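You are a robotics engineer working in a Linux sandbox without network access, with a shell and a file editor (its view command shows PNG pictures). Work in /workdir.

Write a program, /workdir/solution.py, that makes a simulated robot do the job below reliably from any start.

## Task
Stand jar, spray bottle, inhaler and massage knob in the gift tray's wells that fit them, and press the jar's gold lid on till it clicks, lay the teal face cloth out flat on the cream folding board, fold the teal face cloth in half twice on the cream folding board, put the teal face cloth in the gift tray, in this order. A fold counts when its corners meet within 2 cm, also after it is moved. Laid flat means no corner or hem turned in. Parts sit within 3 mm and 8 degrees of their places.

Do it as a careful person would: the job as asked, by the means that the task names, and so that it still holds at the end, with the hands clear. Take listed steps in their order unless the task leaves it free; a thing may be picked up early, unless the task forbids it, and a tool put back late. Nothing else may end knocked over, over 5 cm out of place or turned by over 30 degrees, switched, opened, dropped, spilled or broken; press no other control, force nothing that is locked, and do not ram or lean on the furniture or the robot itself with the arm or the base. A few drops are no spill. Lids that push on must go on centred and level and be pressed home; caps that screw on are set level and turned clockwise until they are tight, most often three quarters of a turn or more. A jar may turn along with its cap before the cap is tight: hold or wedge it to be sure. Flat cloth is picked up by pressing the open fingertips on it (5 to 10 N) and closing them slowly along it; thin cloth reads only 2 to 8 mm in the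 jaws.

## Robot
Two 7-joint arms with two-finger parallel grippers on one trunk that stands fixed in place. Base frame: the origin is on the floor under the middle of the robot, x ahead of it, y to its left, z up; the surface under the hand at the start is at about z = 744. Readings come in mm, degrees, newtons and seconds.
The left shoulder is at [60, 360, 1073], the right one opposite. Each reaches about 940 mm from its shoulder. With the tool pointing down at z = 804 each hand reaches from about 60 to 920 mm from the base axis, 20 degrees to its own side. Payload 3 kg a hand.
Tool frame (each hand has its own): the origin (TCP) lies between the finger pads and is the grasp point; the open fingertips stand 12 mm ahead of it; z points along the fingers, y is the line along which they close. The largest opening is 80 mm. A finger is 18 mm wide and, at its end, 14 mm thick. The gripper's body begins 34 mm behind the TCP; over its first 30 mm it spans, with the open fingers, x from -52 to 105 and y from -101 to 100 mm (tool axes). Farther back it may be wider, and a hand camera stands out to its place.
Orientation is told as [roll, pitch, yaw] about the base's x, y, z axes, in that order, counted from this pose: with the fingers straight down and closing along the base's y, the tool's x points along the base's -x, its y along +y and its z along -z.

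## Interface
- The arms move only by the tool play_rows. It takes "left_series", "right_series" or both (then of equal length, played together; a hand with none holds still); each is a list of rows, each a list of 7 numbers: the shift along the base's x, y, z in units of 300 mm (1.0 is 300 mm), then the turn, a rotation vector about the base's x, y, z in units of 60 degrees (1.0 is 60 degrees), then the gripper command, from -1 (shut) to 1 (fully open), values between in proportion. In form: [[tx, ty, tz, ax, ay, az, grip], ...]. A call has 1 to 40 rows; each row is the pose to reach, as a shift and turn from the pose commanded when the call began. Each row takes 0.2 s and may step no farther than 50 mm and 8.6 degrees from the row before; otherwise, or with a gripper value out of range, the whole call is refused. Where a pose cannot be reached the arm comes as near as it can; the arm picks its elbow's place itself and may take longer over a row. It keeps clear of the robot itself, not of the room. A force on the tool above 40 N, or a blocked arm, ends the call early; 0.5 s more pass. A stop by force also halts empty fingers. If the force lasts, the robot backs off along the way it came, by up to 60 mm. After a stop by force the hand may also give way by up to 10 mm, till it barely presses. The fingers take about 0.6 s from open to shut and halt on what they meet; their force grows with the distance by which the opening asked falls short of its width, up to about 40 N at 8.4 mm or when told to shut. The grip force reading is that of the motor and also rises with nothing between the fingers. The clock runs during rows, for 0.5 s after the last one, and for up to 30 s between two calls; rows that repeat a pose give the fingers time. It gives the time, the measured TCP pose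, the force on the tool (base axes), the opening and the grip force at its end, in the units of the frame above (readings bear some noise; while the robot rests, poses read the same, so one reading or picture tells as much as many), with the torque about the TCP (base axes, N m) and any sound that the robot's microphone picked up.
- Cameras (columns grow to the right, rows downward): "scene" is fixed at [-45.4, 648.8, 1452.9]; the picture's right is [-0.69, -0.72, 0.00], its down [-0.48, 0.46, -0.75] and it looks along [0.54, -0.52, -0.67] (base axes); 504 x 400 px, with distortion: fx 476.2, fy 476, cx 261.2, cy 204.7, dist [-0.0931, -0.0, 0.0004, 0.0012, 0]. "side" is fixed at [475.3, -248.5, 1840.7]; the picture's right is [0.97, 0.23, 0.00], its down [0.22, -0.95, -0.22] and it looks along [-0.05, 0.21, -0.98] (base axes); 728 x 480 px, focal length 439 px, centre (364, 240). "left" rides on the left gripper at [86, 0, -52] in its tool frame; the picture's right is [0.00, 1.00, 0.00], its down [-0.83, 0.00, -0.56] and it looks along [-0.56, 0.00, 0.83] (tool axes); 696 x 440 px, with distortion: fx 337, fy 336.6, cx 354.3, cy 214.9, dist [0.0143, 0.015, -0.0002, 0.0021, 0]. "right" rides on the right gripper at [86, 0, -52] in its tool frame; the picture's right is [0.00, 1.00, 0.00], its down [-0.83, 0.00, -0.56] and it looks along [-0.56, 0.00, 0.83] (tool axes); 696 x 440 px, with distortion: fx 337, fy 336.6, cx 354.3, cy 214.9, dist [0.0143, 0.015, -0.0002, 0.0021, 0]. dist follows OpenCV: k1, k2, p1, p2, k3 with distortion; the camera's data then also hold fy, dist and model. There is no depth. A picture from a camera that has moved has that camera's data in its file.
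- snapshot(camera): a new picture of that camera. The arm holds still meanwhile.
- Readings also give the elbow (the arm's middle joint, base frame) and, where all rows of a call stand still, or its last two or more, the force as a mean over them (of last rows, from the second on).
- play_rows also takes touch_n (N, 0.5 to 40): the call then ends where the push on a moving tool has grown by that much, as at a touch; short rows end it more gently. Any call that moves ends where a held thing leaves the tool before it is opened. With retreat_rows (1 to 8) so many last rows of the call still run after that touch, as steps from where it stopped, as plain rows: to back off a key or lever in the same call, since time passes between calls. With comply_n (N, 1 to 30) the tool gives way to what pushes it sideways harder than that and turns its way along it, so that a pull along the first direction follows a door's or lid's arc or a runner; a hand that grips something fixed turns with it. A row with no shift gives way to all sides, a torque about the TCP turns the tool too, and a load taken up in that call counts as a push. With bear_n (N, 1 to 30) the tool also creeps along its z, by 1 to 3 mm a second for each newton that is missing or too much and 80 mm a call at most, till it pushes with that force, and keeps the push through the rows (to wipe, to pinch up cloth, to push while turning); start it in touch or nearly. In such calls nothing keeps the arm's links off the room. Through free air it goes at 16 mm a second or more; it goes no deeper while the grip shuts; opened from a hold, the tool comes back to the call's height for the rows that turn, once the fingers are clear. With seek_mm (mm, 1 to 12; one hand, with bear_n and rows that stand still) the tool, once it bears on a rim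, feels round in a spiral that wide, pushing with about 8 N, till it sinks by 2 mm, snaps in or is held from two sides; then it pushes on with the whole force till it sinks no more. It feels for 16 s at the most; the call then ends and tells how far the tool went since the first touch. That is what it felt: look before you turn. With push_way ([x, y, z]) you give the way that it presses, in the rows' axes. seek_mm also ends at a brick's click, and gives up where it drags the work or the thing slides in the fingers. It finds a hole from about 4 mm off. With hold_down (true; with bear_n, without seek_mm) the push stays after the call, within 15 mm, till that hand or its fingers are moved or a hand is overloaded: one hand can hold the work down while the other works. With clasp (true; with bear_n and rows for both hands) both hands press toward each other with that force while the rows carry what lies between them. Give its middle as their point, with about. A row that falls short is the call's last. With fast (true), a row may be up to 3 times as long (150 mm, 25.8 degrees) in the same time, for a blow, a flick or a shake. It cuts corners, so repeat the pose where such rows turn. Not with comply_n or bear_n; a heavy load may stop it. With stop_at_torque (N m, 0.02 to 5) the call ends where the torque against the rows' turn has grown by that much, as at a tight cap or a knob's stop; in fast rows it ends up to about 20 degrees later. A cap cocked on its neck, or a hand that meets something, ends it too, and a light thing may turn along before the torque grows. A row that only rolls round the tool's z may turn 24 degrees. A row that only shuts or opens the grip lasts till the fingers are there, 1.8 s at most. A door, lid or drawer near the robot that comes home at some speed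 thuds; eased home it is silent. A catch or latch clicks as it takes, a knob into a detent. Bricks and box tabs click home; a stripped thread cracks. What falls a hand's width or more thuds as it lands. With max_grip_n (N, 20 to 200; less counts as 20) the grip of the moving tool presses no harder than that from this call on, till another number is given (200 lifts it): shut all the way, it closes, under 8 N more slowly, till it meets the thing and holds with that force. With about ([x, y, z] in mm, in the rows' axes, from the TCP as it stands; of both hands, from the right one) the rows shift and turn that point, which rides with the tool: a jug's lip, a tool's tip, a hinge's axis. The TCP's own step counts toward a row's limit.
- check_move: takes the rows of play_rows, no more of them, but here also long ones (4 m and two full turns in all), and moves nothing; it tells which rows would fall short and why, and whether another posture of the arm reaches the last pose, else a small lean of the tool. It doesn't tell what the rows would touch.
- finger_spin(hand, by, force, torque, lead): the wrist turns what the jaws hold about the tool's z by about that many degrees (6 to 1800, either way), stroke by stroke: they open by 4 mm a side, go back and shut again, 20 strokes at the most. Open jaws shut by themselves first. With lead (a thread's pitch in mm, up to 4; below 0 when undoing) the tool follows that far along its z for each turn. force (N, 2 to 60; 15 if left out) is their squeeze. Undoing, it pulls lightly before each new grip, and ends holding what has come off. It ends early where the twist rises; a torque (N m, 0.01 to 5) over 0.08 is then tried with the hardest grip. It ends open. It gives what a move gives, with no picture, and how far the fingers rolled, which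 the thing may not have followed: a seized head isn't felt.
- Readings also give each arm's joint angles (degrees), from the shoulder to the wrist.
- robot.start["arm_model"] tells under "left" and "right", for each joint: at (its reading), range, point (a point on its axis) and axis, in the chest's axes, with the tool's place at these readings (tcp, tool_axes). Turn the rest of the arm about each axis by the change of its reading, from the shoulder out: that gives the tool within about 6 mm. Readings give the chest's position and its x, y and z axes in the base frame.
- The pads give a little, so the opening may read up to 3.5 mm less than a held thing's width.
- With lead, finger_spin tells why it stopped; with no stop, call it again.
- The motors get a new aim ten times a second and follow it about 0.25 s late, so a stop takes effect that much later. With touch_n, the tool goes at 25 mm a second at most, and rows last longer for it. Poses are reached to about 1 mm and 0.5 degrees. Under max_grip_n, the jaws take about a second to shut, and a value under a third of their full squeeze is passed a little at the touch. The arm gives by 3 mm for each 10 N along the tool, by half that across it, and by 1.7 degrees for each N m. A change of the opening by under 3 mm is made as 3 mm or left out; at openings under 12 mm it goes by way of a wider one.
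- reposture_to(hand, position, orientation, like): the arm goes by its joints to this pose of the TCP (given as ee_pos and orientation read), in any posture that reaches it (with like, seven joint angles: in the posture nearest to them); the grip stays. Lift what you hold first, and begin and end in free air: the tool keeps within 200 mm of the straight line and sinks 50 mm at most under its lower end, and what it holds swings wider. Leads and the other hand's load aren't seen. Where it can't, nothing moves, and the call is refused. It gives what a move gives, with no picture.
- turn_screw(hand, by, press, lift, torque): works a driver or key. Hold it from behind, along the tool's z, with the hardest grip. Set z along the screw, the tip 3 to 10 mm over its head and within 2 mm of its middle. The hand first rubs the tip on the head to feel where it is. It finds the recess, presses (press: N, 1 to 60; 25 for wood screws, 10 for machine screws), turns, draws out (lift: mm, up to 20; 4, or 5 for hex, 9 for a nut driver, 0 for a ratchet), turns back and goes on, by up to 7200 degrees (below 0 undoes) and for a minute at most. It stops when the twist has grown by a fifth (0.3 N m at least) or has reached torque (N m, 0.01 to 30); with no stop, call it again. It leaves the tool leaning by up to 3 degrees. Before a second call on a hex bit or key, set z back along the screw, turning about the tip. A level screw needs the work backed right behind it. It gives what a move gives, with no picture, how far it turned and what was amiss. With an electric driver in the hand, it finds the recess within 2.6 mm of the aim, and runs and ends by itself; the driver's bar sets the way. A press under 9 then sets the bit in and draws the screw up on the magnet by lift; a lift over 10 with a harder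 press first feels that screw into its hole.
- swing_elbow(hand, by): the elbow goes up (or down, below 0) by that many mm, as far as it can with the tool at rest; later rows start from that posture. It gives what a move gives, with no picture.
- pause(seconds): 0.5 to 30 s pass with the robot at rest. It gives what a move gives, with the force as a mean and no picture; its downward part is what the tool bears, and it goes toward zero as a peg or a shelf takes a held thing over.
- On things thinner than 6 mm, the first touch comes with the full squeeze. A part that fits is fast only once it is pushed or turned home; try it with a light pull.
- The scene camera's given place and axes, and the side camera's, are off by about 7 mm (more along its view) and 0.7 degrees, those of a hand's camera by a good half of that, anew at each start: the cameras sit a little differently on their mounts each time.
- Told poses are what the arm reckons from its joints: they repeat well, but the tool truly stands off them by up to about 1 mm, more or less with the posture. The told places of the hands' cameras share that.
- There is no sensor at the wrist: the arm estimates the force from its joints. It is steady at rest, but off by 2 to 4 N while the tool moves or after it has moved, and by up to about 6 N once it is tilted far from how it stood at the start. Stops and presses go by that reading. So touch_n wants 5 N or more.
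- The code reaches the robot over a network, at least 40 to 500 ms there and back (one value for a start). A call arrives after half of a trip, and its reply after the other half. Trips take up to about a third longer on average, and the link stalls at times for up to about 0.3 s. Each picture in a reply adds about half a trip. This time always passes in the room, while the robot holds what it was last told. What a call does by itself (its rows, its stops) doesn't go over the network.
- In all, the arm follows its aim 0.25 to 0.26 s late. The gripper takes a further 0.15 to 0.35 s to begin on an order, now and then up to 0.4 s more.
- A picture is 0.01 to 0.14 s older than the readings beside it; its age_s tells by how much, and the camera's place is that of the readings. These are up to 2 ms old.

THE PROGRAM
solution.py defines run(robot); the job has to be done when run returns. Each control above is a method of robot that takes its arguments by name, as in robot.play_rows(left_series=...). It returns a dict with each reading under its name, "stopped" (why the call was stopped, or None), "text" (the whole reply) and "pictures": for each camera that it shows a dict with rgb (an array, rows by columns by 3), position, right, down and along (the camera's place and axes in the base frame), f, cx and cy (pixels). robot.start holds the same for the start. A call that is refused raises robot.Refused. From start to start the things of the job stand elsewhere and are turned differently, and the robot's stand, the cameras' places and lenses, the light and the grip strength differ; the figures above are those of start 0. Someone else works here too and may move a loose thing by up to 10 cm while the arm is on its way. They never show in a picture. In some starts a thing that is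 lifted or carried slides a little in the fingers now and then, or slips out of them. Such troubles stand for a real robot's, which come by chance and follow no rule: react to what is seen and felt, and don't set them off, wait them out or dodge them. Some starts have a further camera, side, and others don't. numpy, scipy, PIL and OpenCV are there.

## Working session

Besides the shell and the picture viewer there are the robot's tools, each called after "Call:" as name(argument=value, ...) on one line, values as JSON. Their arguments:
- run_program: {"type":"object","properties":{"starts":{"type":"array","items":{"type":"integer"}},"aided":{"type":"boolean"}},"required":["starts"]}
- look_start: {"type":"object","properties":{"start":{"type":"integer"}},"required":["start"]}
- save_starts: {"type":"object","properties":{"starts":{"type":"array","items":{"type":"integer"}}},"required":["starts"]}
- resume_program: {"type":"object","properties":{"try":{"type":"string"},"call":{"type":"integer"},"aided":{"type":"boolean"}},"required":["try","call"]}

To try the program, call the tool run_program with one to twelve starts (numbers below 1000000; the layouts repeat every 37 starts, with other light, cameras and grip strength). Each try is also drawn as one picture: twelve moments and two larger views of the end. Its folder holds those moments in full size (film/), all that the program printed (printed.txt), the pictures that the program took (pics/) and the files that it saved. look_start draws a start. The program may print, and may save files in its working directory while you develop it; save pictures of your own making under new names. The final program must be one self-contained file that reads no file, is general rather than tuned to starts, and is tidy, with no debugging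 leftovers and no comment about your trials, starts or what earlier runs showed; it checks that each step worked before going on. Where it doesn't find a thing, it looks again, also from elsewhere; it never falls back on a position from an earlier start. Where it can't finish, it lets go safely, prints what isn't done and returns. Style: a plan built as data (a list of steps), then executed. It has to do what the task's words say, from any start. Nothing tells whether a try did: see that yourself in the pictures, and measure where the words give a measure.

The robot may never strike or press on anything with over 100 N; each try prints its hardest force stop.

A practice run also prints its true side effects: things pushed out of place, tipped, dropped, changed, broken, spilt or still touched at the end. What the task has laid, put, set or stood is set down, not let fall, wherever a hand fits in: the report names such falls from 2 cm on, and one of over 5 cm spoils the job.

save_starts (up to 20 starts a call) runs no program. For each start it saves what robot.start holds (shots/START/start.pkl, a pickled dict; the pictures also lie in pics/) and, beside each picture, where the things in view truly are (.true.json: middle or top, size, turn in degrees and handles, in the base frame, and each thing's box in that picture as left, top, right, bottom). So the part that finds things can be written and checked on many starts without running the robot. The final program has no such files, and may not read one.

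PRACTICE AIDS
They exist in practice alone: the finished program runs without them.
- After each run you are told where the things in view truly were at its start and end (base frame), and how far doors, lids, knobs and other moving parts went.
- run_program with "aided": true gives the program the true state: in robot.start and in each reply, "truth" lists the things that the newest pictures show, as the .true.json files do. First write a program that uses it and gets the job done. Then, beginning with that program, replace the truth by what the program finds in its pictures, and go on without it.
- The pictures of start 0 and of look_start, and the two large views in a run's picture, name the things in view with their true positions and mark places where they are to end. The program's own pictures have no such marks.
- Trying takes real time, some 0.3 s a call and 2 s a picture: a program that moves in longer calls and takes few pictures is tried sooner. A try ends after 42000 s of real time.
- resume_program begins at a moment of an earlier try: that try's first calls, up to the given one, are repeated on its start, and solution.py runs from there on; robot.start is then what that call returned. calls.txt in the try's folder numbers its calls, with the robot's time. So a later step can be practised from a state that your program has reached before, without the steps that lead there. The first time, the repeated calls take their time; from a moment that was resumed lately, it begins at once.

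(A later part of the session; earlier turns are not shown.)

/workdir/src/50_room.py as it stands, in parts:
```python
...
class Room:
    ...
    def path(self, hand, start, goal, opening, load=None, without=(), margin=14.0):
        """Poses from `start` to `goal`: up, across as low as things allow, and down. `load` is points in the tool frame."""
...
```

```bash
cd /workdir; cat src/30_things.py src/40_arms.py
```

```text
# ---------------------------------------------------------------- the round things

class Thing:
    """A round thing: its profile (radius, height), the tint that gives it away, and where it is gripped."""

    def __init__(self, name, profile, tint, spread, tinted, grip_height, grip_width):
        self.name, self.tint, self.spread, self.tinted = name, tint, spread, tinted
        self.grip_height, self.grip_width = grip_height, grip_width
        self.profile = np.array(profile, float)
        self.radius, self.height = self.profile.max(0)
        line = np.vstack([[0, 0], self.profile, [0, self.height]])
        length = np.concatenate([[0], np.linalg.norm(np.diff(line, axis=0), axis=1).cumsum()])
        steps = np.arange(0, length[-1], 0.05)
        line = ndimage.gaussian_filter1d([np.interp(steps, length, c) for c in line.T], 12, mode="nearest")
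        dr, dz = np.gradient(line, axis=1)
        slope = np.unwrap(np.arctan2(-dr, dz))
        progress = steps / 1.5 + np.concatenate([[0], np.abs(np.diff(slope)).cumsum()]) / 0.12
        keep = np.unique(progress.astype(int), return_index=True)[1]
        self.surface = self.revolve(*line[:, keep])
        self.normals = self.revolve(np.cos(slope[keep]), np.sin(slope[keep]))

    @staticmethod
    def revolve(r, z, count=72):
        return np.dstack([r[:, None, None] * ring(count), np.repeat(z[:, None], count, 1)])

    def blocks(self, stance):
        """Columns that cover it."""
        radii = np.maximum.accumulate(self.profile[::-1, 0])[::-1]
        if stance.R[2, 2] > 0.95:
            return [Block(*stance.p[:2], 0, 0, 0, r, stance.p[2] + z) for r, z in zip(radii[:-1], self.profile[1:, 1])]
        centres = stance.p + np.linspace(0.1, 0.9, 5)[:, None] * self.height * stance.R[:, 2]
        return [Block(x, y, 0, 0, 0, self.radius, z + self.radius) for x, y, z in centres]

    def hull(self, stance):
        return self.revolve(*self.profile.T, 8).reshape(-1, 3) @ stance.R.T + stance.p

    def shadow(self, view, stance, mask):
        """Fill the pixels that the thing covers."""
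        rings = self.revolve(*self.profile.T, 24) @ stance.R.T + stance.p
        pixels = np.round(view.project(rings) * 16).astype(np.int32)
        for a, b in zip(pixels, pixels[1:]):
            cv2.fillConvexPoly(mask, cv2.convexHull(np.vstack([a, b])), 1, shift=4)
        return mask

    def outline(self, view, stance):
        """The surface points on the thing's outline in this view, with their normals."""
        points, normals = self.surface @ stance.R.T + stance.p, self.normals @ stance.R.T
        facing = ((points - view.place) * normals).sum(-1) < 0
        rim = facing != np.roll(facing, 1, 1)
        rim[1:] |= facing[1:] != facing[:-1]
        points, normals = points[rim], normals[rim]
        pixel = view.pixel_size(stance.p)
        own = self.shadow(view, stance, np.zeros_like(view.hidden))
        free = view.sample((points + normals * 2.5 * pixel)[None], own)[0][0] == 0
        return points[free], normals[free]

    def marks(self, view, stance):
        """Points of its tinted part that face the camera."""
        low, high = self.tinted
        points, normals = self.surface[:, ::4] @ stance.R.T + stance.p, self.normals[:, ::4] @ stance.R.T
        rays = view.place - points
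        facing = (rays * normals).sum(-1) > 0.3 * np.linalg.norm(rays, axis=-1)
        heights = self.surface[:, ::4, 2]
        return points[facing & (heights >= low) & (heights <= high)]


JAR = Thing("jar", [(20.8, 0), (22, 1.5), (22, 28), (20.5, 30), (18.7, 30.5), (18.7, 38)],
            (0.02, -0.42), (0.06, 0.07), (37.9, 38), 43.0, 37.4)
BOTTLE = Thing("spray bottle", [(13, 0), (15, 2.5), (15, 33), (13.5, 38), (10, 42), (10, 55.5), (7.5, 56.5),
                                (7.5, 76), (6, 78)], (-0.75, -0.78), (0.2, 0.2), (44, 78), 52.0, 20.0)
INHALER = Thing("inhaler", [(7.6, 0), (8.4, 1), (8.4, 52), (7.4, 59), (4.3, 65.5)],
                (0.99, 0.0), (0.3, 0.2), (1, 15), 51.0, 16.8)
KNOB = Thing("massage knob", [(10.8, 0), (12, 1.5), (12, 18), (10, 28), (10, 33), (14.8, 36.5), (17.7, 40.5),
                              (18.5, 45), (17.3, 49.5), (14, 53.5), (8.5, 56.7), (3, 58)],
             (0.18, -0.24), (0.06, 0.07), (2, 58), 49.0, 37.0)
LID = Thing("gold lid", [(21.7, 0), (22, 0.5), (22, 14), (20, 16)], (0.16, -0.76), (0.1, 0.16), (6, 16), 19.0, 44.0)
THINGS = (JAR, BOTTLE, INHALER, KNOB, LID)


def colour_edges(view, points, normals, reach):
    """How far along each normal the colour changes most sharply, and how sharp that is."""
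    offsets = np.linspace(-reach, reach, 41)
    values, seen = view.sample(points[:, None] + normals[:, None] * offsets[:, None])
    step = offsets[1] - offsets[0]
    pixel = view.pixel_size(points.mean(0))
    change = ndimage.gaussian_filter1d(values * np.float32([2, 2, 1]), max(1.0, 0.5 * pixel / step), axis=1,
                                       order=1, mode="nearest")
    sharp = np.linalg.norm(change, axis=-1) * pixel / step * seen.all(1)[:, None]
    sharp = np.minimum(sharp, 0.15) + 0.1 * sharp
    best = (sharp * np.exp(-0.3 * (offsets / reach) ** 2)).argmax(1)
    return offsets[best], np.where((best > 1) & (best < len(offsets) - 2), sharp.max(1), 0)


def fit_outline(view, thing, stance, ways, reaches=(6.0, 3.0, 2.0)):
    """Move a stance along `ways` (rows of shift and turn vector) till the outline lies on the picture's edges.

    Returns the stance and the share of the outline that found its edge.
    """
    share = 0.0
    for reach in reaches:
        points, normals = thing.outline(view, stance)
        if len(points) < 20:
            return stance, 0.0
        offsets, sharp = colour_edges(view, points, normals, reach)
        effect = np.hstack([normals, np.cross(points - stance.p, normals)]) @ ways.T
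        amount = np.zeros(len(ways))
        for tolerance in (reach, reach / 2, reach / 4, reach / 5):
            weight = np.minimum(sharp / 0.06, 1) / (1 + ((offsets - effect @ amount) / tolerance) ** 2) ** 2
            amount = np.linalg.solve((effect.T * weight) @ effect + 0.5 * np.eye(len(ways)), (effect.T * weight) @ offsets)
        move = amount @ ways
        stance = Pose(stance.p + move[:3], Rotation.from_rotvec(move[3:]).as_matrix() @ stance.R)
        pixel = view.pixel_size(stance.p)
        in_sight = view.sample(points[None])[1][0]
        hits = (sharp > 0.025) & (np.abs(offsets - effect @ amount) < 0.5 + pixel)
        share = hits.sum() / max(in_sight.sum(), 0.4 * len(points))
    return stance, share


SLIDING = np.eye(6)[:2]


def tint_match(view, thing, stance):
    """How much of the thing's tinted part shows its tint."""
    points = thing.marks(view, stance)
    if not len(points):
        return 0.0
    values, seen = view.sample(points[None])
    return float((likeness(values, thing.tint, thing.spread)[seen] > 0.3).sum() / max(seen.sum(), 0.4 * len(points)))


def blobs(view, thing):
    """The middles (pixels) and areas (pixels) of the patches with the thing's tint, the largest first."""
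    mask = (likeness(view.colour, thing.tint, thing.spread) > 0.3) & (view.hidden == 0)
    mask = cv2.morphologyEx(mask.astype(np.uint8), cv2.MORPH_OPEN, np.ones((2, 2), np.uint8))
    _, _, stats, middles = cv2.connectedComponentsWithStats(mask)
    return sorted(((m, a) for m, a in zip(middles[1:], stats[1:, cv2.CC_STAT_AREA]) if a >= 15), key=lambda b: -b[1])


def confirm(view, thing, stance, ways=SLIDING, reaches=(6.0, 3.0, 2.0)):
    """The stance fitted to the picture if the thing is there, with how well it matches; else None."""
    stance, share = fit_outline(view, thing, stance, ways, reaches)
    tinted = tint_match(view, thing, stance)
    return (share * tinted, stance) if share > 0.7 and tinted > 0.35 else None


def find_standing(view, thing, floor_at):
    """Where the thing stands upright in this view, or None. `floor_at` gives the height of a place, or None."""
    found = []
    for middle, area in blobs(view, thing)[:25]:
        xy = view.on_plane(middle, TABLE_Z + np.mean(thing.tinted))[0]
        floor = floor_at(xy)
        marks = [] if floor is None else thing.marks(view, upright([*xy, floor]))
        if len(marks) < 5:
            continue
        hull = cv2.convexHull(view.project(marks).astype(np.float32))
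        if 0.25 < area / max(cv2.contourArea(hull), 1.0) < 3.0:
            height = marks[:, 2].mean()
            xy = xy + view.on_plane(middle, height)[0] - view.on_plane(hull.mean(0), height)[0]
            found.append(confirm(view, thing, upright([*xy, floor])))
    return max(filter(None, found), key=lambda f: f[0], default=(0, None))[1]


# ---------------------------------------------------------------- the arms

def box_points(x, y, z, step=12.0):
    """Points on the surface of a box."""
    grid = np.stack(np.meshgrid(*[np.linspace(a, b, math.ceil((b - a) / step) + 1) for a, b in (x, y, z)], indexing="ij"), -1)
    inner = np.zeros(grid.shape[:3], bool)
    inner[1:-1, 1:-1, 1:-1] = True
    return grid[~inner]


HAND_BODY = np.vstack([box_points((-20, 20), (-101, 101), (-74, -34), 14), box_points((-52, -28), (-16, 16), (-90, -43)),
                       box_points((68, 108), (-16, 16), (-76, -36), 14), box_points((20, 68), (-6, 6), (-80, -62)),
                       box_points((-22, 22), (-101, 101), (-100, -99), 25),
                       *(at_height(52 * ring(12), z) for z in (-110, -150, -200))])


def hand_points(opening):
    """Points on the hand, in its tool frame."""
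    finger = np.array([[x, opening / 2 + share * thickness, z] for x in (-9.5, 0, 9.5) for share in (0, 0.5, 1)
                       for z, thickness in ((FINGERTIP, 14), (4, 14), (-6, 16), (-16, 20), (-26, 25))])
    return np.vstack([finger, finger * (1, -1, 1), HAND_BODY])


def stretch(hand, pose):
    """How far the wrist lies from the shoulder."""
    arm = pose.p - 207 * pose.R[:, 2] - SHOULDER[hand]
    along = arm @ pose.R[:, 2]
    return math.hypot(along, np.linalg.norm(arm - along * pose.R[:, 2]) - 88)


def bearing(hand, xy):
    return heading(np.asarray(xy)[:2] - SHOULDER[hand][:2])


def reach_left(hand, pose):
    """How well the arm reaches this pose: above 0 it does."""
    length, twist = stretch(hand, pose), angles_of(pose.R)[0] - bearing(hand, pose.p)
    return min(710 - length, length - 240, 115 - abs(twist))


class Arms:
    """Moves and pictures of the robot, in absolute poses. Openings are in mm."""

    def __init__(self, robot):
        self.robot, self.reading = robot, robot.start
        self.opening = {hand: 80.0 for hand in HANDS}
        self.cameras = {}

    def pose(self, hand):
        roll, pitch, yaw = self.reading[hand + "_orientation"]
        return Pose(np.array(self.reading[hand + "_ee_pos"], float), tool(yaw, pitch, roll))

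    def width(self, hand):
        return self.reading[hand + "_width"]

    def force(self, hand):
        return np.array(self.reading[hand + "_ft_force"], float)

    def look(self, hand):
        view = View(self.robot.snapshot(camera=hand)["pictures"][hand], self.pose(hand), self.width(hand))
        return self.cameras[hand].adopt(view) if hand in self.cameras else view

    def rows(self, hand, track):
        start = self.pose(hand)
        return [[*((pose.p - start.p) / 300).tolist(),
                 *(Rotation.from_matrix(pose.R @ start.R.T).as_rotvec(degrees=True) / 60).tolist(),
                 float(np.clip(opening / 40 - 1, -1, 1))] for pose, opening in track]

    def play(self, tracks, **options):
        """Play, for each hand, a list of (pose, opening). Returns why it was stopped, or None."""
        count = max(map(len, tracks.values()))
        tracks = {hand: track + track[-1:] * (count - len(track)) for hand, track in tracks.items()}
        done = 0
        while done < count:
            end = min(done + 40, count)
            for hand, track in tracks.items():
                end = next((i for i in range(done + 1, end) if turn_between(self.pose(hand), track[i][0]) > 160), end)
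            self.reading = self.robot.play_rows(
                **{hand + "_series": self.rows(hand, track[done:end]) for hand, track in tracks.items()}, **options)
            self.opening.update({hand: track[end - 1][1] for hand, track in tracks.items()})
            if self.reading["stopped"]:
                return self.reading["stopped"]
            if end < count and any(dist(self.pose(h).p, t[end][0].p) > 49 or turn_between(self.pose(h), t[end][0]) > 8.5
                                   for h, t in tracks.items()):
                return "fell short"
            done = end
        return None

    def move(self, paths, opening=None, step=42.0, ease=True, **options):
        """Move each hand through its list of poses, all hands in step. Returns why it was stopped, or None."""
        paths = {hand: [self.pose(hand), *path] for hand, path in paths.items()}
        count = max(map(len, paths.values()))
        paths = {hand: path + path[-1:] * (count - len(path)) for hand, path in paths.items()}
        lengths = np.max([[max(dist(a.p, b.p) / step, turn_between(a, b) / 7.0, 1e-4) for a, b in zip(path, path[1:])]
                          for path in paths.values()], 0)
        marks = np.concatenate([[0], lengths.cumsum()])
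        halts = [0] + [i for i in range(1, count - 1) if ease and any(
            unit(path[i].p - path[i - 1].p) @ unit(path[i + 1].p - path[i].p) < 0.5 for path in paths.values())] + [count - 1]
        times = []
        for a, b in zip(marks[halts], marks[halts[1:]]):
            paces = np.array([0.5, *[1.0] * max(math.ceil(b - a - 0.9), 0), 0.4]) if ease and b - a > 0.5 \
                else np.ones(math.ceil(b - a))
            times += list(a + (b - a) * paces.cumsum() / paces.sum())
        places = np.interp(times, marks, np.arange(count))
        legs = np.minimum(places.astype(int), count - 2)
        return self.play({hand: [(between(path[i], path[i + 1], place - i), self.opening[hand] if opening is None else opening)
                                 for i, place in zip(legs, places)] for hand, path in paths.items()}, **options)

    def go(self, hand, *path, **options):
        return self.move({hand: path}, **options)

    def grip(self, hand, opening, **options):
        self.play({hand: [(self.pose(hand), opening)]}, **options)

    def can_follow(self, hand, *path):
        reply = self.robot.check_move(**{hand + "_series": self.rows(hand, [(pose, self.opening[hand]) for pose in path])})
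        return not reply.get(hand + " hand would fall short")
```

```bash
cd /workdir; cat src/50_room.py src/60_job.py
```

```text
# ---------------------------------------------------------------- what is where, and how to keep clear of it

Block = namedtuple("Block", "x y half_x half_y yaw rounding top soft", defaults=(False,))
Grasp = namedtuple("Grasp", "cost hand lean yaw")

LEANS = (0, 10, 18, 25, 32, 40)
GRIP_SLACK = 16.0       # the jaws open this much wider than what they are to take


def gaps(points, blocks):
    """For each point and block: the distance beside it, and the height above it."""
    x, y, half_x, half_y, yaw, rounding, top, _ = np.array(blocks, np.float32).T
    points = points.astype(np.float32)
    dx, dy = points[:, :1] - x, points[:, 1:2] - y
    c, s = np.cos(np.radians(yaw)), np.sin(np.radians(yaw))
    u, v = np.abs(dx * c + dy * s) - half_x, np.abs(dy * c - dx * s) - half_y
    return np.hypot(np.maximum(u, 0), np.maximum(v, 0)) + np.minimum(np.maximum(u, v), 0) - rounding, points[:, 2:] - top


def grasp_pose(thing, base, lean, yaw):
    """The hand around a thing that stands at `base`; leaning, its fingertips reach no lower than upright."""
    a = math.radians(lean)
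    height = thing.grip_height + FINGERTIP * (math.cos(a) - 1) + 9 * abs(math.sin(a))
    return Pose(base + height * UP, tool(yaw, -lean))


class Room:
    """The places of the board, the tray, the things and the cloth, as last seen."""

    def __init__(self, board):
        self.board = board
        self.low, self.high = board + TABLE_LOW, board + TABLE_HIGH
        self.wall = board[0] + WALL_X
        self.tray = None
        self.stances = {}
        self.cloth = []

    def floor_at(self, xy):
        """The height of the free surface there, or None off the table or within the tray."""
        xy = np.asarray(xy)[:2]
        if (xy < self.low - 12).any() or (xy > self.high + 12).any():
            return None
        if self.tray and (np.abs(self.tray.local(xy)) < TRAY_HALF).all():
            return None
        return BOARD_Z if (np.abs(xy - self.board) < BOARD_HALF).all() else TABLE_Z

    def blocks(self, without=()):
        found = [Block(*(self.low + self.high) / 2, *(self.high - self.low) / 2, 0, 0, TABLE_Z),
                 Block(*self.board, BOARD_HALF, BOARD_HALF, 0, 0, BOARD_Z)]
        for low, high, top in KEEP_OUT:
            found.append(Block(*(self.board + np.add(low, high) / 2), *np.subtract(high, low) / 2, 0, 0, top))
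        if self.tray:
            (x, y), wall = TRAY_HALF, TRAY_WALL / 2
            parts = [((0, 0), (x, y), TRAY_FLOOR_Z), ((0, (y + INSERT_FROM) / 2), (x, (y - INSERT_FROM) / 2), INSERT_Z)]
            for side in (-1, 1):
                parts += [((side * (x - wall), 0), (wall, y), RIM_Z), ((0, side * (y - wall)), (x, wall), RIM_Z)]
            found += [Block(*self.tray.point(middle), *half, self.tray.yaw, 0, top) for middle, half, top in parts]
        for thing, stance in self.stances.items():
            if thing not in without:
                found += thing.blocks(stance)
        return found + self.cloth

    def crowding(self, hand, pose, opening, blocks):
        """What speaks against this pose of the hand; infinite where it is out of reach or touches something."""
        points = pose.p + hand_points(opening) @ pose.R.T
        reach, wall = reach_left(hand, pose), self.wall - points[:, 0].max()
        if reach < 0 or wall < 5:
            return math.inf
        beside, above = gaps(points[points[:, 2] < pose.p[2] + 130], blocks)
        clear = np.maximum(beside, above).min(0)
        soft = np.array([block.soft for block in blocks])
        if (clear[~soft] < 2.5).any():
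            return math.inf
        return float((np.maximum(12 - clear[~soft], 0) ** 2).sum() + 4 * max(5 - clear[soft].min(initial=5), 0)
                     + max(15 - wall, 0) ** 2 + 0.2 * max(20 - reach, 0) ** 2)

    def grasps(self, hand, thing, base, without=()):
        """For each lean that works, the best way to hold the thing at `base`."""
        blocks = [b for b in self.blocks((thing, *without)) if gaps(base[None], [b])[0] < 170]
        best = {}
        for lean, yaw in itertools.product(LEANS, np.arange(-150, 151, 10)):
            cost = self.crowding(hand, grasp_pose(thing, base, lean, yaw), thing.grip_width + GRIP_SLACK, blocks)
            cost += 0.5 * lean + 0.05 * abs(yaw - bearing(hand, base))
            if cost < (best[lean].cost if lean in best else math.inf):
                best[lean] = Grasp(cost, hand, lean, yaw)
        return best

    def transfers(self, thing, start, goal, without=()):
        """The ways for one hand to bring the thing from `start` to `goal`: (cost, taking, putting), the best first."""
        found = []
        for hand in HANDS:
            takes = self.grasps(hand, thing, start)
            puts = self.grasps(hand, thing, goal, without) if takes else {}
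            found += [(takes[lean].cost + puts[lean].cost, takes[lean], puts[lean]) for lean in takes if lean in puts]
        return sorted(found)

    def free_spots(self, thing):
        """Places on the board with room for a hand, those that both hands reach best first."""
        spots = [at_height(self.board + offset, BOARD_Z) for offset in itertools.product((-130, -40, 50), (-120, 0, 120))]
        spots = [s for s in spots if all(dist(s[:2], stance.p[:2]) > 80 for t, stance in self.stances.items() if t is not thing)]
        return sorted(spots, key=lambda s: max(dist(s, SHOULDER[hand]) for hand in HANDS))

    def path(self, hand, start, goal, opening, load=None, without=(), margin=14.0):
        """Poses from `start` to `goal`: up, across as low as things allow, and down. `load` is points in the tool frame."""
        count = max(math.ceil(dist(start.p[:2], goal.p[:2]) / 15), math.ceil(turn_between(start, goal) / 5), 1)
        shape = hand_points(opening) if load is None else np.vstack([hand_points(opening), load])
        blocks, poses = self.blocks(without), []
        for k in range(count + 1):
            pose = between(start, goal, k / count)
            if 0 < k < count:
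                pose = shifted(pose, -max(stretch(hand, pose) - 703, 0) * at_height(direction(bearing(hand, pose.p)), 0))
                pose = shifted(pose, (-max((pose.p + shape @ pose.R.T)[:, 0].max() - self.wall + 10, 0), 0, 0))
            beside, above = gaps(pose.p + shape @ pose.R.T, blocks)
            poses.append(shifted(pose, max(margin - above[beside < margin + 4].min(initial=margin), 0) * UP))
        heights = ndimage.maximum_filter1d([pose.p[2] for pose in poses], 5)
        steps = np.arange(count + 1)
        heights = (heights - 12.0 * np.abs(steps[:, None] - steps)).max(1)
        poses = [Pose(at_height(pose.p, z), pose.R) for pose, z in zip(poses, heights)]
        path = [start]
        for pose in poses + [goal]:
            if dist(pose.p, path[-1].p) > 0.5 or turn_between(pose, path[-1]) > 0.2:
                path.append(pose)
        return path[1:] or [goal]

    def viewpoint(self, hand, target, height, yaw=0.0):
        """A pose from which the hand's camera, that high above it, sees the target well."""
        options = []
        for pitch, slant, swing in itertools.product((22, 12, 2, -8, -18), (0, 10, 20, 30, 40), (0, 0.5, 1)):
            toward = yaw + swing * (bearing(hand, target) - yaw)
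            R = tool(toward, pitch)
            camera = at_height(target[:2] - height * math.tan(math.radians(slant)) * direction(toward), target[2] + height)
            pose = Pose(camera - R @ CAMERA_SPOT, R)
            if reach_left(hand, pose) > 5 and (pose.p + hand_points(80) @ R.T)[:, 0].max() < self.wall - 20:
                options.append((slant + 2 * abs(slant - (CAMERA_TILT - pitch - 6)) + 0.2 * abs(toward - yaw), pose))
        return min(options, key=lambda option: option[0], default=(0, None))[1]


# ---------------------------------------------------------------- looking round and getting about

PARK = {"left": Pose(np.array([330.0, 560.0, 1100.0]), tool()), "right": Pose(np.array([330.0, -480.0, 1100.0]), tool())}
SURVEYS = (((480, 400), (480, -100)), ((420, 250), (420, -200)), ((560, 520), (560, 60)))
SURVEY_Z = 1130.0


class Worker:
    """The robot at its workplace."""

    def __init__(self, robot):
        self.arms = Arms(robot)
        self.room = None
        self.placed = set()

    def park(self, hand):
        if dist(self.arms.pose(hand).p, PARK[hand].p) > 30:
            self.follow(hand, PARK[hand], 80.0)

    def follow(self, hand, goal, opening, load=None, without=(), step=42.0):
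        """Go to the goal by a free path. Returns why the move was stopped, or None."""
        arms = self.arms
        for _ in range(2):
            start = arms.pose(hand)
            path = self.room.path(hand, start, goal, max(opening, arms.width(hand)), load, without)
            if opening > arms.opening[hand] and path[0].p[2] > start.p[2] + 5:      # the jaws open once they are clear
                arms.go(hand, path.pop(0), step=step)
            stop = arms.go(hand, *path or [goal], opening=opening, step=step)
            if stop and stop != "fell short" or dist(arms.pose(hand).p, goal.p) < 4 and turn_between(arms.pose(hand), goal) < 2:
                return stop
        return "fell short"

    def travel(self, hand, goal, opening=80.0, **options):
        self.park(OTHER[hand])
        return self.follow(hand, goal, opening, **options)

    def view_of(self, target, height, hands=HANDS, yaw=0.0):
        """A picture of the target by the first of these hands that gets there."""
        for hand in hands:
            pose = self.room.viewpoint(hand, target, height, yaw)
            if pose is not None:
                self.travel(hand, pose)
                return self.arms.look(hand)
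        raise Trouble("no hand gets a view of the place")

    def nearest_hands(self, xy):
        return sorted(HANDS, key=lambda hand: dist(xy[:2], SHOULDER[hand][:2]))

    def survey(self):
        """Find the board, calibrate the hands' cameras on it, and find the tray and the things."""
        arms, views, middle = self.arms, {hand: [] for hand in HANDS}, None
        for places in SURVEYS:
            arms.move({hand: [Pose(at_height(xy, SURVEY_Z), tool(0, 12))] for hand, xy in zip(HANDS, places)}, opening=80.0)
            for hand in HANDS:
                views[hand].append(arms.look(hand))
            middle = find_board(views["left"] + views["right"])
            if middle is not None:
                break
        else:
            raise Trouble("the folding board was not found")
        self.room = Room(middle)
        for hand, side in (("right", 1), ("left", -1)):
            for count, (height, yaw) in enumerate(((330, 0), (270, 55), (300, 25), (250, -30), (360, 10))):
                views[hand].append(self.view_of(at_height(middle, BOARD_Z), height, [hand], side * yaw))
                if count and (camera := Camera(views[hand], middle)).fits:
                    break
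            else:
                raise Trouble(f"the {hand} hand's camera could not be calibrated")
            arms.cameras[hand] = camera
        self.room = Room(np.mean([camera.board for camera in arms.cameras.values()], 0))
        for hand in ("right", "left"):
            for view in views[hand]:
                arms.cameras[hand].adopt(view)
                if self.room.tray is None:
                    self.note_tray(view)
                self.note_things(view)
        if self.room.tray is None:
            self.search(self.note_tray, (0, -330), "gift tray")
        self.note_things(self.view_of(at_height(self.room.board + (0, 340), TABLE_Z), 380, self.nearest_hands(self.room.board + (0, 340))))
        for thing in THINGS:
            if thing not in self.room.stances:
                self.search_thing(thing)

    def search(self, note, near, name):
        """Look over the table, beginning near that place, till `note` reports success with a picture."""
        spots = sorted(itertools.product((-70, 90), (-330, -110, 110, 240, 400)), key=lambda spot: dist(spot, near))
        for yaw, spot in itertools.product((0, 40), spots):
            target = at_height(self.room.board + spot, TABLE_Z)
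            if note(self.view_of(target, 330, self.nearest_hands(target), yaw)):
                return
        raise Trouble(f"the {name} was not found")

    def search_thing(self, thing):
        last = self.room.stances.pop(thing, None)
        self.search(lambda view: thing in self.note_things(view), (0, 330) if last is None else last.p[:2] - self.room.board, thing.name)

    def note_things(self, view, held=None):
        """Update the places of the loose things from a picture. Returns those that it shows."""
        room, seen, fingers = self.room, [], view.hidden.copy()
        for thing in THINGS:
            if thing in self.placed or thing is held:
                continue
            stance = find_standing(view, thing, room.floor_at)
            if stance is None and thing in room.stances:
                for other, place in room.stances.items():
                    if other is not thing:
                        other.shadow(view, place, view.hidden)
                stance = (confirm(view, thing, room.stances[thing]) or (0, None))[1]
                view.hidden = fingers.copy()
            if stance is not None:
                room.stances[thing] = stance
                seen.append(thing)
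        return seen

    def note_tray(self, view, well=None):
        """Update the tray's place from a picture, exactly at the given empty well. Returns whether that worked."""
        room, fingers = self.room, view.hidden.copy()
        taken = [thing for thing in self.placed if thing.name in WELLS]
        empty = sorted(set(WELLS) - {thing.name for thing in taken}, key=lambda name: (name != well, -WELLS[name][2]))

        def refine(tray):
            view.hidden = fingers.copy()
            for thing in taken:
                thing.shadow(view, upright(tray.well(thing.name)), view.hidden)
            return fit_wells(view, tray, empty) if empty else tray

        tray = refine(room.tray) if room.tray and well else None
        if tray is None:
            view.hidden = fingers.copy()
            rough = sight_tray(view, room.low, room.high)
            tray = rough and refine(rough)
        view.hidden = fingers
        if tray is not None:
            room.tray = tray
            room.stances.update({thing: upright(self.place_of(thing)) for thing in self.placed})
        return tray is not None

    def place_of(self, thing):
        """Where the thing's foot is to end."""
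        return self.room.tray.well(JAR.name) + LID_SEAT * UP if thing is LID else self.room.tray.well(thing.name)
```

```bash
cd /workdir; cat src/65_rigid.py src/90_run.py dev/debug.py tools/build.sh tools/off.py
```

```text
# ---------------------------------------------------------------- packing the round things

TRIES = 12
LID_SEAT = 30.0         # the shut lid's rim above the jar's foot


class Packer(Worker):
    """Brings the round things to their places, by way of the board where one hand cannot do it alone."""

    def pack(self, thing):
        for _ in range(TRIES):
            if thing not in self.room.stances:
                self.search_thing(thing)
            moved, spot, take, put = self.next_transfer(thing)
            held = self.take(moved, take)
            if held is None:
                continue
            if spot is not None:
                self.set_down(moved, held, put, spot)
            elif (self.put_lid_on if thing is LID else self.put_in_well)(thing, held, put):
                return
        raise Trouble(f"the {thing.name} did not get to its place")

    def next_transfer(self, thing):
        """What to move next for this thing's sake: (which thing, spot on the board or None for its place, taking, putting)."""
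        room = self.room
        here, goal, without = room.stances[thing].p, self.place_of(thing), (JAR,) if thing is LID else ()
        options = [(cost, None, take, put) for cost, take, put in room.transfers(thing, here, goal, without)[:1]]
        staged = any(dist(here, spot) < 15 for spot in room.free_spots(thing))
        if not (options and (staged or options[0][0] < 70)):
            for spot in room.free_spots(thing):
                first = room.transfers(thing, here, spot) if dist(here, spot) > 15 else []
                second = first and room.transfers(thing, spot, goal, without)
                if second:
                    options.append((first[0][0] + second[0][0] + 40, spot, *first[0][1:]))
                    if first[0][2].cost + second[0][1].cost < 60:
                        break
        best = min(options, key=lambda option: option[0], default=None)
        if best and best[2].cost < 100:
            return thing, *best[1:]
        neighbours = [t for t in room.stances if t is not thing and t not in self.placed and dist(room.stances[t].p, here) < 170]
        for other in sorted(neighbours, key=lambda t: dist(room.stances[t].p, here)):
            eased = min((g.cost for hand in HANDS for g in room.grasps(hand, thing, here, (other,)).values()), default=math.inf)
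            if best is None or eased < best[2].cost - 50:
                for spot in reversed(room.free_spots(other)):
                    for _, take, put in room.transfers(other, room.stances[other].p, spot)[:1]:
                        if dist(spot, here) > 170 and put.cost < 60:
                            return other, spot, take, put
        if best is None:
            raise Trouble(f"no hand finds room to move the {thing.name}")
        return thing, *best[1:]

    def take(self, thing, grasp):
        """Grip the standing thing. Returns its stance in the tool frame, or None if it has to be tried anew."""
        arms, room, hand, opening = self.arms, self.room, grasp.hand, thing.grip_width + GRIP_SLACK
        expected = room.stances[thing].p
        rise = thing.height - thing.grip_height + FINGERTIP + 5
        self.travel(hand, shifted(grasp_pose(thing, expected, grasp.lean, grasp.yaw), (rise + 25) * UP), opening)
        if thing not in self.note_things(arms.look(hand)):
            self.search_thing(thing)
            return None
        stance = room.stances[thing]
        pose = grasp_pose(thing, stance.p, grasp.lean, grasp.yaw)
        if dist(stance.p, expected) > 8:
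            return None
        arms.go(hand, shifted(pose, rise * UP))
        if arms.go(hand, pose, touch_n=9) is None:
            arms.grip(hand, 0.0)
            if -5 < arms.width(hand) - thing.grip_width < 2:
                view = arms.look(hand)
                stance = fit_outline(view, thing, stance, SLIDING, (4.0, 2.0))[0]
                del room.stances[thing]
                return relative(view.hand, stance)
            arms.grip(hand, opening)
        arms.go(hand, shifted(pose, (rise + 25) * UP))
        return None

    def holding_pose(self, held, grasp, base):
        R = tool(grasp.yaw, -grasp.lean)
        return Pose(base - R @ held.p, R)

    def carry(self, thing, held, grasp, base):
        """Bring the held thing's foot to `base`. Returns whether it is still in the hand."""
        stop = self.travel(grasp.hand, self.holding_pose(held, grasp, base), 0.0, load=thing.hull(held), step=32.0)
        return self.still_holds(thing, grasp.hand) and stop is None

    def still_holds(self, thing, hand):
        return self.arms.width(hand) > thing.grip_width - 6

    def let_go(self, thing, hand):
        """Open the jaws a little and rise clear of the thing."""
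        self.arms.grip(hand, thing.grip_width + 12)
        self.arms.go(hand, shifted(self.arms.pose(hand), (thing.height - thing.grip_height + FINGERTIP + 30) * UP))

    def set_down(self, thing, held, grasp, spot):
        arms, hand = self.arms, grasp.hand
        if self.carry(thing, held, grasp, spot + 14 * UP):
            arms.go(hand, self.holding_pose(held, grasp, spot - 3 * UP), touch_n=6)
        self.room.stances[thing] = upright(at_height(absolute(arms.pose(hand), held).p, BOARD_Z))
        self.let_go(thing, hand)

    def put_in_well(self, thing, held, grasp):
        arms, room, hand = self.arms, self.room, grasp.hand
        self.carry(thing, held, grasp, at_height(self.place_of(thing), INSERT_Z + 55))
        view = arms.look(hand)
        R = view.hand.R
        ways = np.array([[*R[:, 0], 0, 0, 0], [*R[:, 1], 0, 0, 0], [*R[:, 2], 0, 0, 0], [0, 0, 0, *R[:, 1] * 0.0175]])
        now, share = fit_outline(view, thing, absolute(view.hand, held), ways)
        log('inhand', thing.name, held.p, relative(view.hand, now).p, np.degrees(now.R[:2, 2]), share)
        thing.shadow(view, absolute(view.hand, held), view.hidden)
        ok = self.note_tray(view, thing.name)
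        well = self.place_of(thing)
        log('well', ok, well)
        arms.go(hand, self.holding_pose(held, grasp, at_height(well, INSERT_Z + 20)), self.holding_pose(held, grasp, at_height(well, INSERT_Z + 4)))
        log('aim', absolute(arms.pose(hand), held).p - well)
        arms.go(hand, self.holding_pose(held, grasp, well - 3 * UP), touch_n=6)
        log('depth', absolute(arms.pose(hand), held).p - well)
        if absolute(arms.pose(hand), held).p[2] > well[2] + 4:
            arms.play({hand: [(arms.pose(hand), 0.0)] * 3}, bear_n=10, seek_mm=4, push_way=[0, 0, -1])
            log('seek', absolute(arms.pose(hand), held).p - well, arms.reading['text'])
        self.let_go(thing, hand)
        self.placed.add(thing)
        room.stances[thing] = upright(well)
        arms.look(hand)
        return True

    def put_lid_on(self, thing, held, grasp):
        arms, room, hand = self.arms, self.room, grasp.hand
        self.carry(thing, held, grasp, self.place_of(LID) + 60 * UP)
        view = arms.look(hand)
        thing.shadow(view, absolute(view.hand, held), view.hidden)
        jar, share = fit_outline(view, JAR, room.stances[JAR], SLIDING)
        log('jar', jar.p - room.stances[JAR].p, share)
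        top = jar.p + JAR.height * UP
        arms.go(hand, self.holding_pose(held, grasp, top + 20 * UP), self.holding_pose(held, grasp, top + 4 * UP))
        arms.go(hand, self.holding_pose(held, grasp, top - 16 * UP), touch_n=6)
        log('lid touch', absolute(arms.pose(hand), held).p - jar.p, arms.reading['text'])
        for force in (15, 30):
            arms.play({hand: [(arms.pose(hand), 0.0)] * 8}, bear_n=force, push_way=[0, 0, -1])
            log('lid press', force, absolute(arms.pose(hand), held).p - jar.p, arms.reading['text'], list(arms.reading))
        self.let_go(thing, hand)
        self.placed.add(thing)
        arms.look(hand)
        return True


# ---------------------------------------------------------------- the plan

Step = namedtuple("Step", "words action arguments")

PLAN = [Step("find the board, the tray and the things", Packer.survey, ()),
        *(Step(f"stand the {thing.name} in its well", Packer.pack, (thing,)) for thing in (JAR, BOTTLE, INHALER, KNOB)),
        Step("press the gold lid onto the jar", Packer.pack, (LID,))]


def run(robot):
    worker = Packer(robot)
    for number, step in enumerate(PLAN):
        try:
            step.action(worker, *step.arguments)
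        except (Trouble, robot.Refused) as trouble:
            print(f"Stopped: {trouble}. Not done:", "; ".join(later.words for later in PLAN[number:]))
            break
    for hand in HANDS:
        worker.park(hand)


# ================= development only
import time as _time, pickle as _pickle, traceback as _tb
np.set_printoptions(precision=1, suppress=True, linewidth=200)
def log(*a):
    with open('log.txt', 'a') as f: print(*a, file=f)
_calls = [0]
class _Robot:
    def __init__(s, r): s.r = r; s.start = r.start; s.Refused = r.Refused
    def __getattr__(s, name):
        def call(**kw):
            t0 = _time.time(); _calls[0] += 1
            try: r = getattr(s.r, name)(**kw)
            except s.Refused as e: log('REFUSED', name, e); _calls[0] -= 1; raise
            if name == 'snapshot':
                tr = r.get('truth') or []
                c = [t for t in tr if t['name'] == 'teal face cloth']
                _last['truth'] = tr
                log(f'#{_calls[0]} look', kw['camera'], *[(t['own_corners'], t['lies_open'], t['top_z']) for t in c if _last.get('cloth')])
            elif 'clock' in r and 'left_ee_pos' in r:
                hs = [h for h in HANDS if h + '_series' in kw] or HANDS
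                o = {k: v for k, v in kw.items() if not k.endswith('series')}
                log(f"#{_calls[0]} [{r['clock']:.1f} +{_time.time()-t0:.0f}s]", len(kw.get(hs[0] + '_series', [])), o or '', *[f"{h[0].upper()} {r[h+'_ee_pos']} {r[h+'_orientation']} w{r[h+'_width']} g{r[h+'_gripper_force']} F{r[h+'_ft_force']}" for h in hs], r['stopped'] or '', *[(k, v) for k, v in r.items() if 'sound' in k or 'heard' in k])
            else: log(f'#{_calls[0]}', name, r['text'][:300])
            return r
        return call
_last = {}
def _wrap(cls, name):
    f = getattr(cls, name)
    def show(a):
        if isinstance(a, Thing): return a.name
        if isinstance(a, Pose): return f'P{a.p}'
        if isinstance(a, Grasp): return f'G({a.cost:.0f},{a.hand},{a.lean},{a.yaw})'
        if isinstance(a, (tuple, list)) and not hasattr(a, '_fields'): return '(' + ', '.join(show(x) for x in a) + ')'
        if isinstance(a, (View, Plan)) or callable(a): return type(a).__name__
        if isinstance(a, float): return f'{a:.2f}'
        return str(a)[:160]
    def g(self, *a, **k):
        log('>', name, *map(show, a)); r = f(self, *a, **k); log('<', name, show(r)); return r
    setattr(cls, name, g)
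_look = Arms.look
def _look2(self, hand):
    v = _look(self, hand); w = _last.get('worker')
    _pickle.dump(dict(hand=hand, pose=tuple(v.hand), opening=v.opening, cams={h: c.__dict__ for h, c in self.cameras.items()}, truth=_last.get('truth'),
                      board=w and w.room and w.room.board, tray=w and w.room and w.room.tray and tuple(w.room.tray)), open(f'v{_calls[0]:03d}.pkl', 'wb'))
    v.number = _calls[0]
    return v
Arms.look = _look2
_init = Worker.__init__
def _init2(self, robot): _init(self, robot); _last['worker'] = self
Worker.__init__ = _init2
for _c in [c for c in list(globals().values()) if isinstance(c, type) and issubclass(c, Worker)]:
    for _n in list(_c.__dict__):
        if callable(_c.__dict__[_n]) and _n not in ('__init__', 'park', 'follow', 'travel', 'nearest_hands', 'place_of', 'holding_pose', 'still_holds', 'view_of', 'note_things', 'let_go') and not _n.startswith('_'): _wrap(_c, _n)
_run = run
def run(robot):
    try: _run(_Robot(robot))
    except Exception: log(_tb.format_exc()); raise
#!/bin/bash
# build.sh final | build.sh [extra files]
cd /workdir
if [ "$1" = final ]; then cat src/*.py > solution.py; else cat src/*.py dev/debug.py "$@" > solution.py; fi
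python3 -c "import ast;ast.parse(open('/workdir/solution.py').read())" && python3 -c "
import sys;sys.path.insert(0,'/workdir');import solution" && wc -l solution.py
import sys,json,glob,os,time,re,pickle
sys.path.insert(0,'/workdir/tools')
from mont import mont
import numpy as np, cv2
np.set_printoptions(precision=2,suppress=True,linewidth=200)
import types
sol=types.ModuleType('sol'); sys.modules['sol']=sol
for f in sorted(glob.glob('/workdir/src/*.py')):
    exec(compile(open(f).read(),f,'exec'),sol.__dict__)
globals().update({k:v for k,v in sol.__dict__.items() if not k.startswith('__')})
def pic(f):
    d=json.load(open(f[:-4]+'.json')); d['rgb']=cv2.cvtColor(cv2.imread(f),cv2.COLOR_BGR2RGB); return d
def run8(d):
    m=json.load(open(d+'/meta.json')); fs=[f for f in sorted(glob.glob(d+'/pics/*.png')) if not os.path.basename(f).startswith('000')]
    out=[]
    for f,(c,tag,p,R) in zip(fs,m['tags']):
        v=View(pic(f),Pose(np.array(p),np.array(R)),80); v.f=f
        out.append((c,tag,v))
    return out,m['T']
def bgr(i): return cv2.cvtColor(i,cv2.COLOR_RGB2BGR)
def cal8(d):
    vs,T=run8(d)
    b=find_board([v for c,tag,v in vs if tag=='survey'])
    Bs={}
    for h in HANDS:
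        cam=Camera([v for c,tag,v in vs if c==h and tag in('survey','cal')],b); assert cam.fits
        Bs[h]=cam.board
        for c,tag,v in vs:
            if c==h: cam.adopt(v)
    return vs,T,Bs
NAMES=dict(zip(['green balm jar','sealed spray bottle','white inhaler stick','wooden massage knob','gold lid'],THINGS))
def truth(n):
    T={}
    for f in glob.glob(f'/workdir/shots/{n}/**/*.true.json',recursive=True):
        d=json.load(open(f)); d=d if isinstance(d,list) else d.get('things',d)
        for t in d: T[t['name']]=t
    return T
def room_of(n):
    T=truth(n); B=np.array(T['cream folding board']['top'][:2]); r=Room(B); t=T['brown gift tray']; r.tray=Tray(np.array(t['centre'][:2]),t['yaw'])
    for k,th in NAMES.items(): r.stances[th]=upright([*T[k]['centre'][:2],740])
    return r
```

```bash
cd /workdir/runs; ls; grep -n "knob" 010_start1/log.txt | head -10; echo; awk '/> pack massage knob/{f=1} f' 010_start1/log.txt | head -40 | cut -c1-220
```

```text
002_start1
004_start0
005_start0
005_start2
005_start6
005_start9
006_start0
007_start0
007_start10
007_start18
007_start7
008_start0
008_start1
008_start11
008_start14
008_start26
008_start28
008_start5
008_start8
009_start25
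010_start0
010_start1
010_start17
010_start28
010_start34
010_start8
163:> next_transfer massage knob
164:< next_transfer (massage knob, [592.7  24.8 744. ], G(55,left,40,0), G(20,left,40,-30))
165:> take massage knob G(55,left,40,0)
170:> search_thing massage knob
171:> search function [203.6 340. ] massage knob
178:> next_transfer massage knob
179:< next_transfer (massage knob, [592.7  24.8 744. ], G(42,left,40,0), G(20,left,40,-30))
180:> take massage knob G(42,left,40,0)
183:> search_thing massage knob
184:> search function [202.3 338.3] massage knob
```

```bash
cd /workdir/runs; awk '/> pack spray bottle/{f=1} f' 010_start17/log.txt | head -36 | cut -c1-220; echo ======; awk '/> pack inhaler/{f=1} f' 010_start34/log.txt | head -60 | cut -c1-220
```

```text
======
```

```bash
cd /workdir/runs; sed -n 160,200p 010_start1/log.txt | cut -c1-220; echo =====; grep -n "pack" 010_start17/log.txt 010_start34/log.txt | head -20
```

```text
#93 [159.7 +3s] 3  R [786.2, -320.2, 851.2] [0.1, -0.1, 59.8] w29.2 g0.1 F[1.9, -0.3, -2.3] 
#94 look right
< put_in_well True
> next_transfer massage knob
< next_transfer (massage knob, [592.7  24.8 744. ], G(55,left,40,0), G(20,left,40,-30))
> take massage knob G(55,left,40,0)
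#95 [161.4 +3s] 1  R [786.5, -320.8, 866.7] [0.1, 0.0, 59.8] w29.2 g0.1 F[1.0, -0.1, -0.6] 
#96 [164.9 +7s] 14  R [329.5, -479.7, 1099.0] [-0.1, -0.2, 0.1] w80.0 g0.1 F[1.2, 0.7, -1.9] 
#97 [169.4 +8s] 19  L [926.5, 364.8, 843.3] [0.2, -39.9, 0.1] w52.9 g0.0 F[0.5, 0.2, -0.7] 
#98 look left
> search_thing massage knob
> search function [203.6 340. ] massage knob
#99 [171.1 +4s] 3  L [926.4, 364.8, 881.1] [0.1, -40.1, 0.0] w52.9 g0.1 F[0.9, 0.0, -0.9] 
#100 [173.6 +7s] 9  L [765.3, 424.4, 1002.2] [-0.3, 12.0, -0.2] w80.0 g0.0 F[1.8, -1.6, -1.2] 
#101 look left
< search None
< search_thing None
< take None
> next_transfer massage knob
< next_transfer (massage knob, [592.7  24.8 744. ], G(42,left,40,0), G(20,left,40,-30))
> take massage knob G(42,left,40,0)
#102 [177.2 +12s] 10  L [925.4, 363.8, 843.4] [0.2, -40.0, 0.1] w52.9 g0.0 F[0.1, 0.0, -0.3] 
#103 look left
> search_thing massage knob
> search function [202.3 338.3] massage knob
#104 [178.9 +3s] 3  L [925.3, 363.5, 880.1] [0.2, -39.8, 0.1] w52.9 g0.0 F[0.8, 0.6, 0.1] 
#105 [181.5 +7s] 9  L [766.3, 425.0, 1001.7] [-0.2, 11.7, 0.1] w80.0 g0.1 F[1.7, -0.5, -0.6] 
#106 look left
< search None
< search_thing None
< take None
> next_transfer massage knob
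< next_transfer (massage knob, [592.7  24.8 744. ], G(49,left,40,0), G(20,left,40,-30))
> take massage knob G(49,left,40,0)
#107 [184.9 +8s] 10  L [925.9, 362.5, 843.3] [0.2, -39.7, 0.0] w52.9 g0.1 F[0.4, 1.7, -0.1] 
#108 look left
> search_thing massage knob
> search function [203.  338.2] massage knob
#109 [186.6 +3s] 3  L [925.7, 362.7, 881.0] [0.2, -39.7, 0.0] w52.9 g0.1 F[1.1, 2.1, -0.8] 
#110 [189.2 +6s] 9  L [765.5, 425.6, 1000.1] [0.1, 11.8, 0.1] w80.0 g0.0 F[1.1, 0.8, -0.9] 
#111 look left
=====
```

```bash
cd /workdir/runs; grep -n "next_transfer\|take" 010_start17/log.txt | head -14| cut -c1-200; echo ====; grep -n "inhaler" 010_start34/log.txt | head -20 | cut -c1-200; cd ..; cat tools/mont.py; python3 - <<'E'
import sys; sys.path.insert(0,'tools')
from off import *
ims=[cv2.imread(f) for f in ['runs/010_start1/pics/098_left.png']]
print([i.shape for i in ims])
E
```

```text
18:> next_transfer jar
19:< next_transfer (jar, None, G(5,left,10,30), G(56,left,10,-20))
20:> take jar G(5,left,10,30)
27:< take P[ 7.5 -0.2 44. ]
45:> next_transfer spray bottle
46:< next_transfer (spray bottle, None, G(16,left,32,20), G(30,left,32,30))
47:> take spray bottle G(16,left,32,20)
55:< take None
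56:> next_transfer spray bottle
57:< next_transfer (spray bottle, None, G(16,left,32,20), G(30,left,32,30))
58:> take spray bottle G(16,left,32,20)
66:< take None
67:> next_transfer spray bottle
68:< next_transfer (spray bottle, None, G(16,left,32,20), G(30,left,32,30))
====
92:> next_transfer inhaler
93:< next_transfer (inhaler, [492.6  24.9 744. ], G(0,left,0,0), G(0,left,0,-40))
94:> take inhaler G(0,left,0,0)
104:> set_down inhaler P[ 1.  -0.4 50.7] G(0,left,0,-40) [492.6  24.9 744. ]
105:> carry inhaler P[ 1.  -0.4 50.7] G(0,left,0,-40) [492.6  24.9 758. ]
112:> next_transfer inhaler
113:< next_transfer (inhaler, None, G(5,right,10,40), G(246,right,10,-30))
114:> take inhaler G(5,right,10,40)
119:> search_thing inhaler
120:> search function [-130.2    2.1] inhaler
165:> next_transfer inhaler
166:< next_transfer (inhaler, None, G(5,right,10,40), G(246,right,10,-30))
167:> take inhaler G(5,right,10,40)
170:> search_thing inhaler
171:> search function [-121.8   44. ] inhaler
218:> next_transfer inhaler
219:< next_transfer (inhaler, None, G(5,right,10,40), G(246,right,10,-30))
220:> take inhaler G(5,right,10,40)
223:> search_thing inhaler
224:> search function [-121.5   43.6] inhaler
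import sys,cv2,numpy as np
def mont(files,out,cols,scale=1.0,labels=None):
    ims=[cv2.imread(f) if isinstance(f,str) else f for f in files]
    ims=[cv2.resize(i,None,fx=scale,fy=scale,interpolation=cv2.INTER_AREA if scale<1 else cv2.INTER_CUBIC) for i in ims]
    h=max(i.shape[0] for i in ims);w=max(i.shape[1] for i in ims)
    rows=(len(ims)+cols-1)//cols
    M=np.zeros((rows*h,cols*w,3),np.uint8)
    for k,i in enumerate(ims):
        r,c=divmod(k,cols);M[r*h:r*h+i.shape[0],c*w:c*w+i.shape[1]]=i
        lab=labels[k] if labels else (files[k][-28:] if isinstance(files[k],str) else str(k))
        cv2.putText(M,lab,(c*w+3,r*h+14),0,0.45,(0,0,255),1)
    cv2.imwrite(out,M)
if __name__=='__main__':
    mont(sys.argv[4:],sys.argv[1],int(sys.argv[2]),float(sys.argv[3]))[ WARN:0@0.516] global loadsave.cpp:275 findDecoder imread_('runs/010_start1/pics/098_left.png'): can't open/read file: check file path/integrity
Traceback (most recent call last):
  File "<stdin>", line 4, in <module>
AttributeError: 'NoneType' object has no attribute 'shape'
```

View /workdir/runs/010_start1/pics/098_left.png

```text
The path /workdir/runs/010_start1/pics/098_left.png does not exist. Please provide a valid path.
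```

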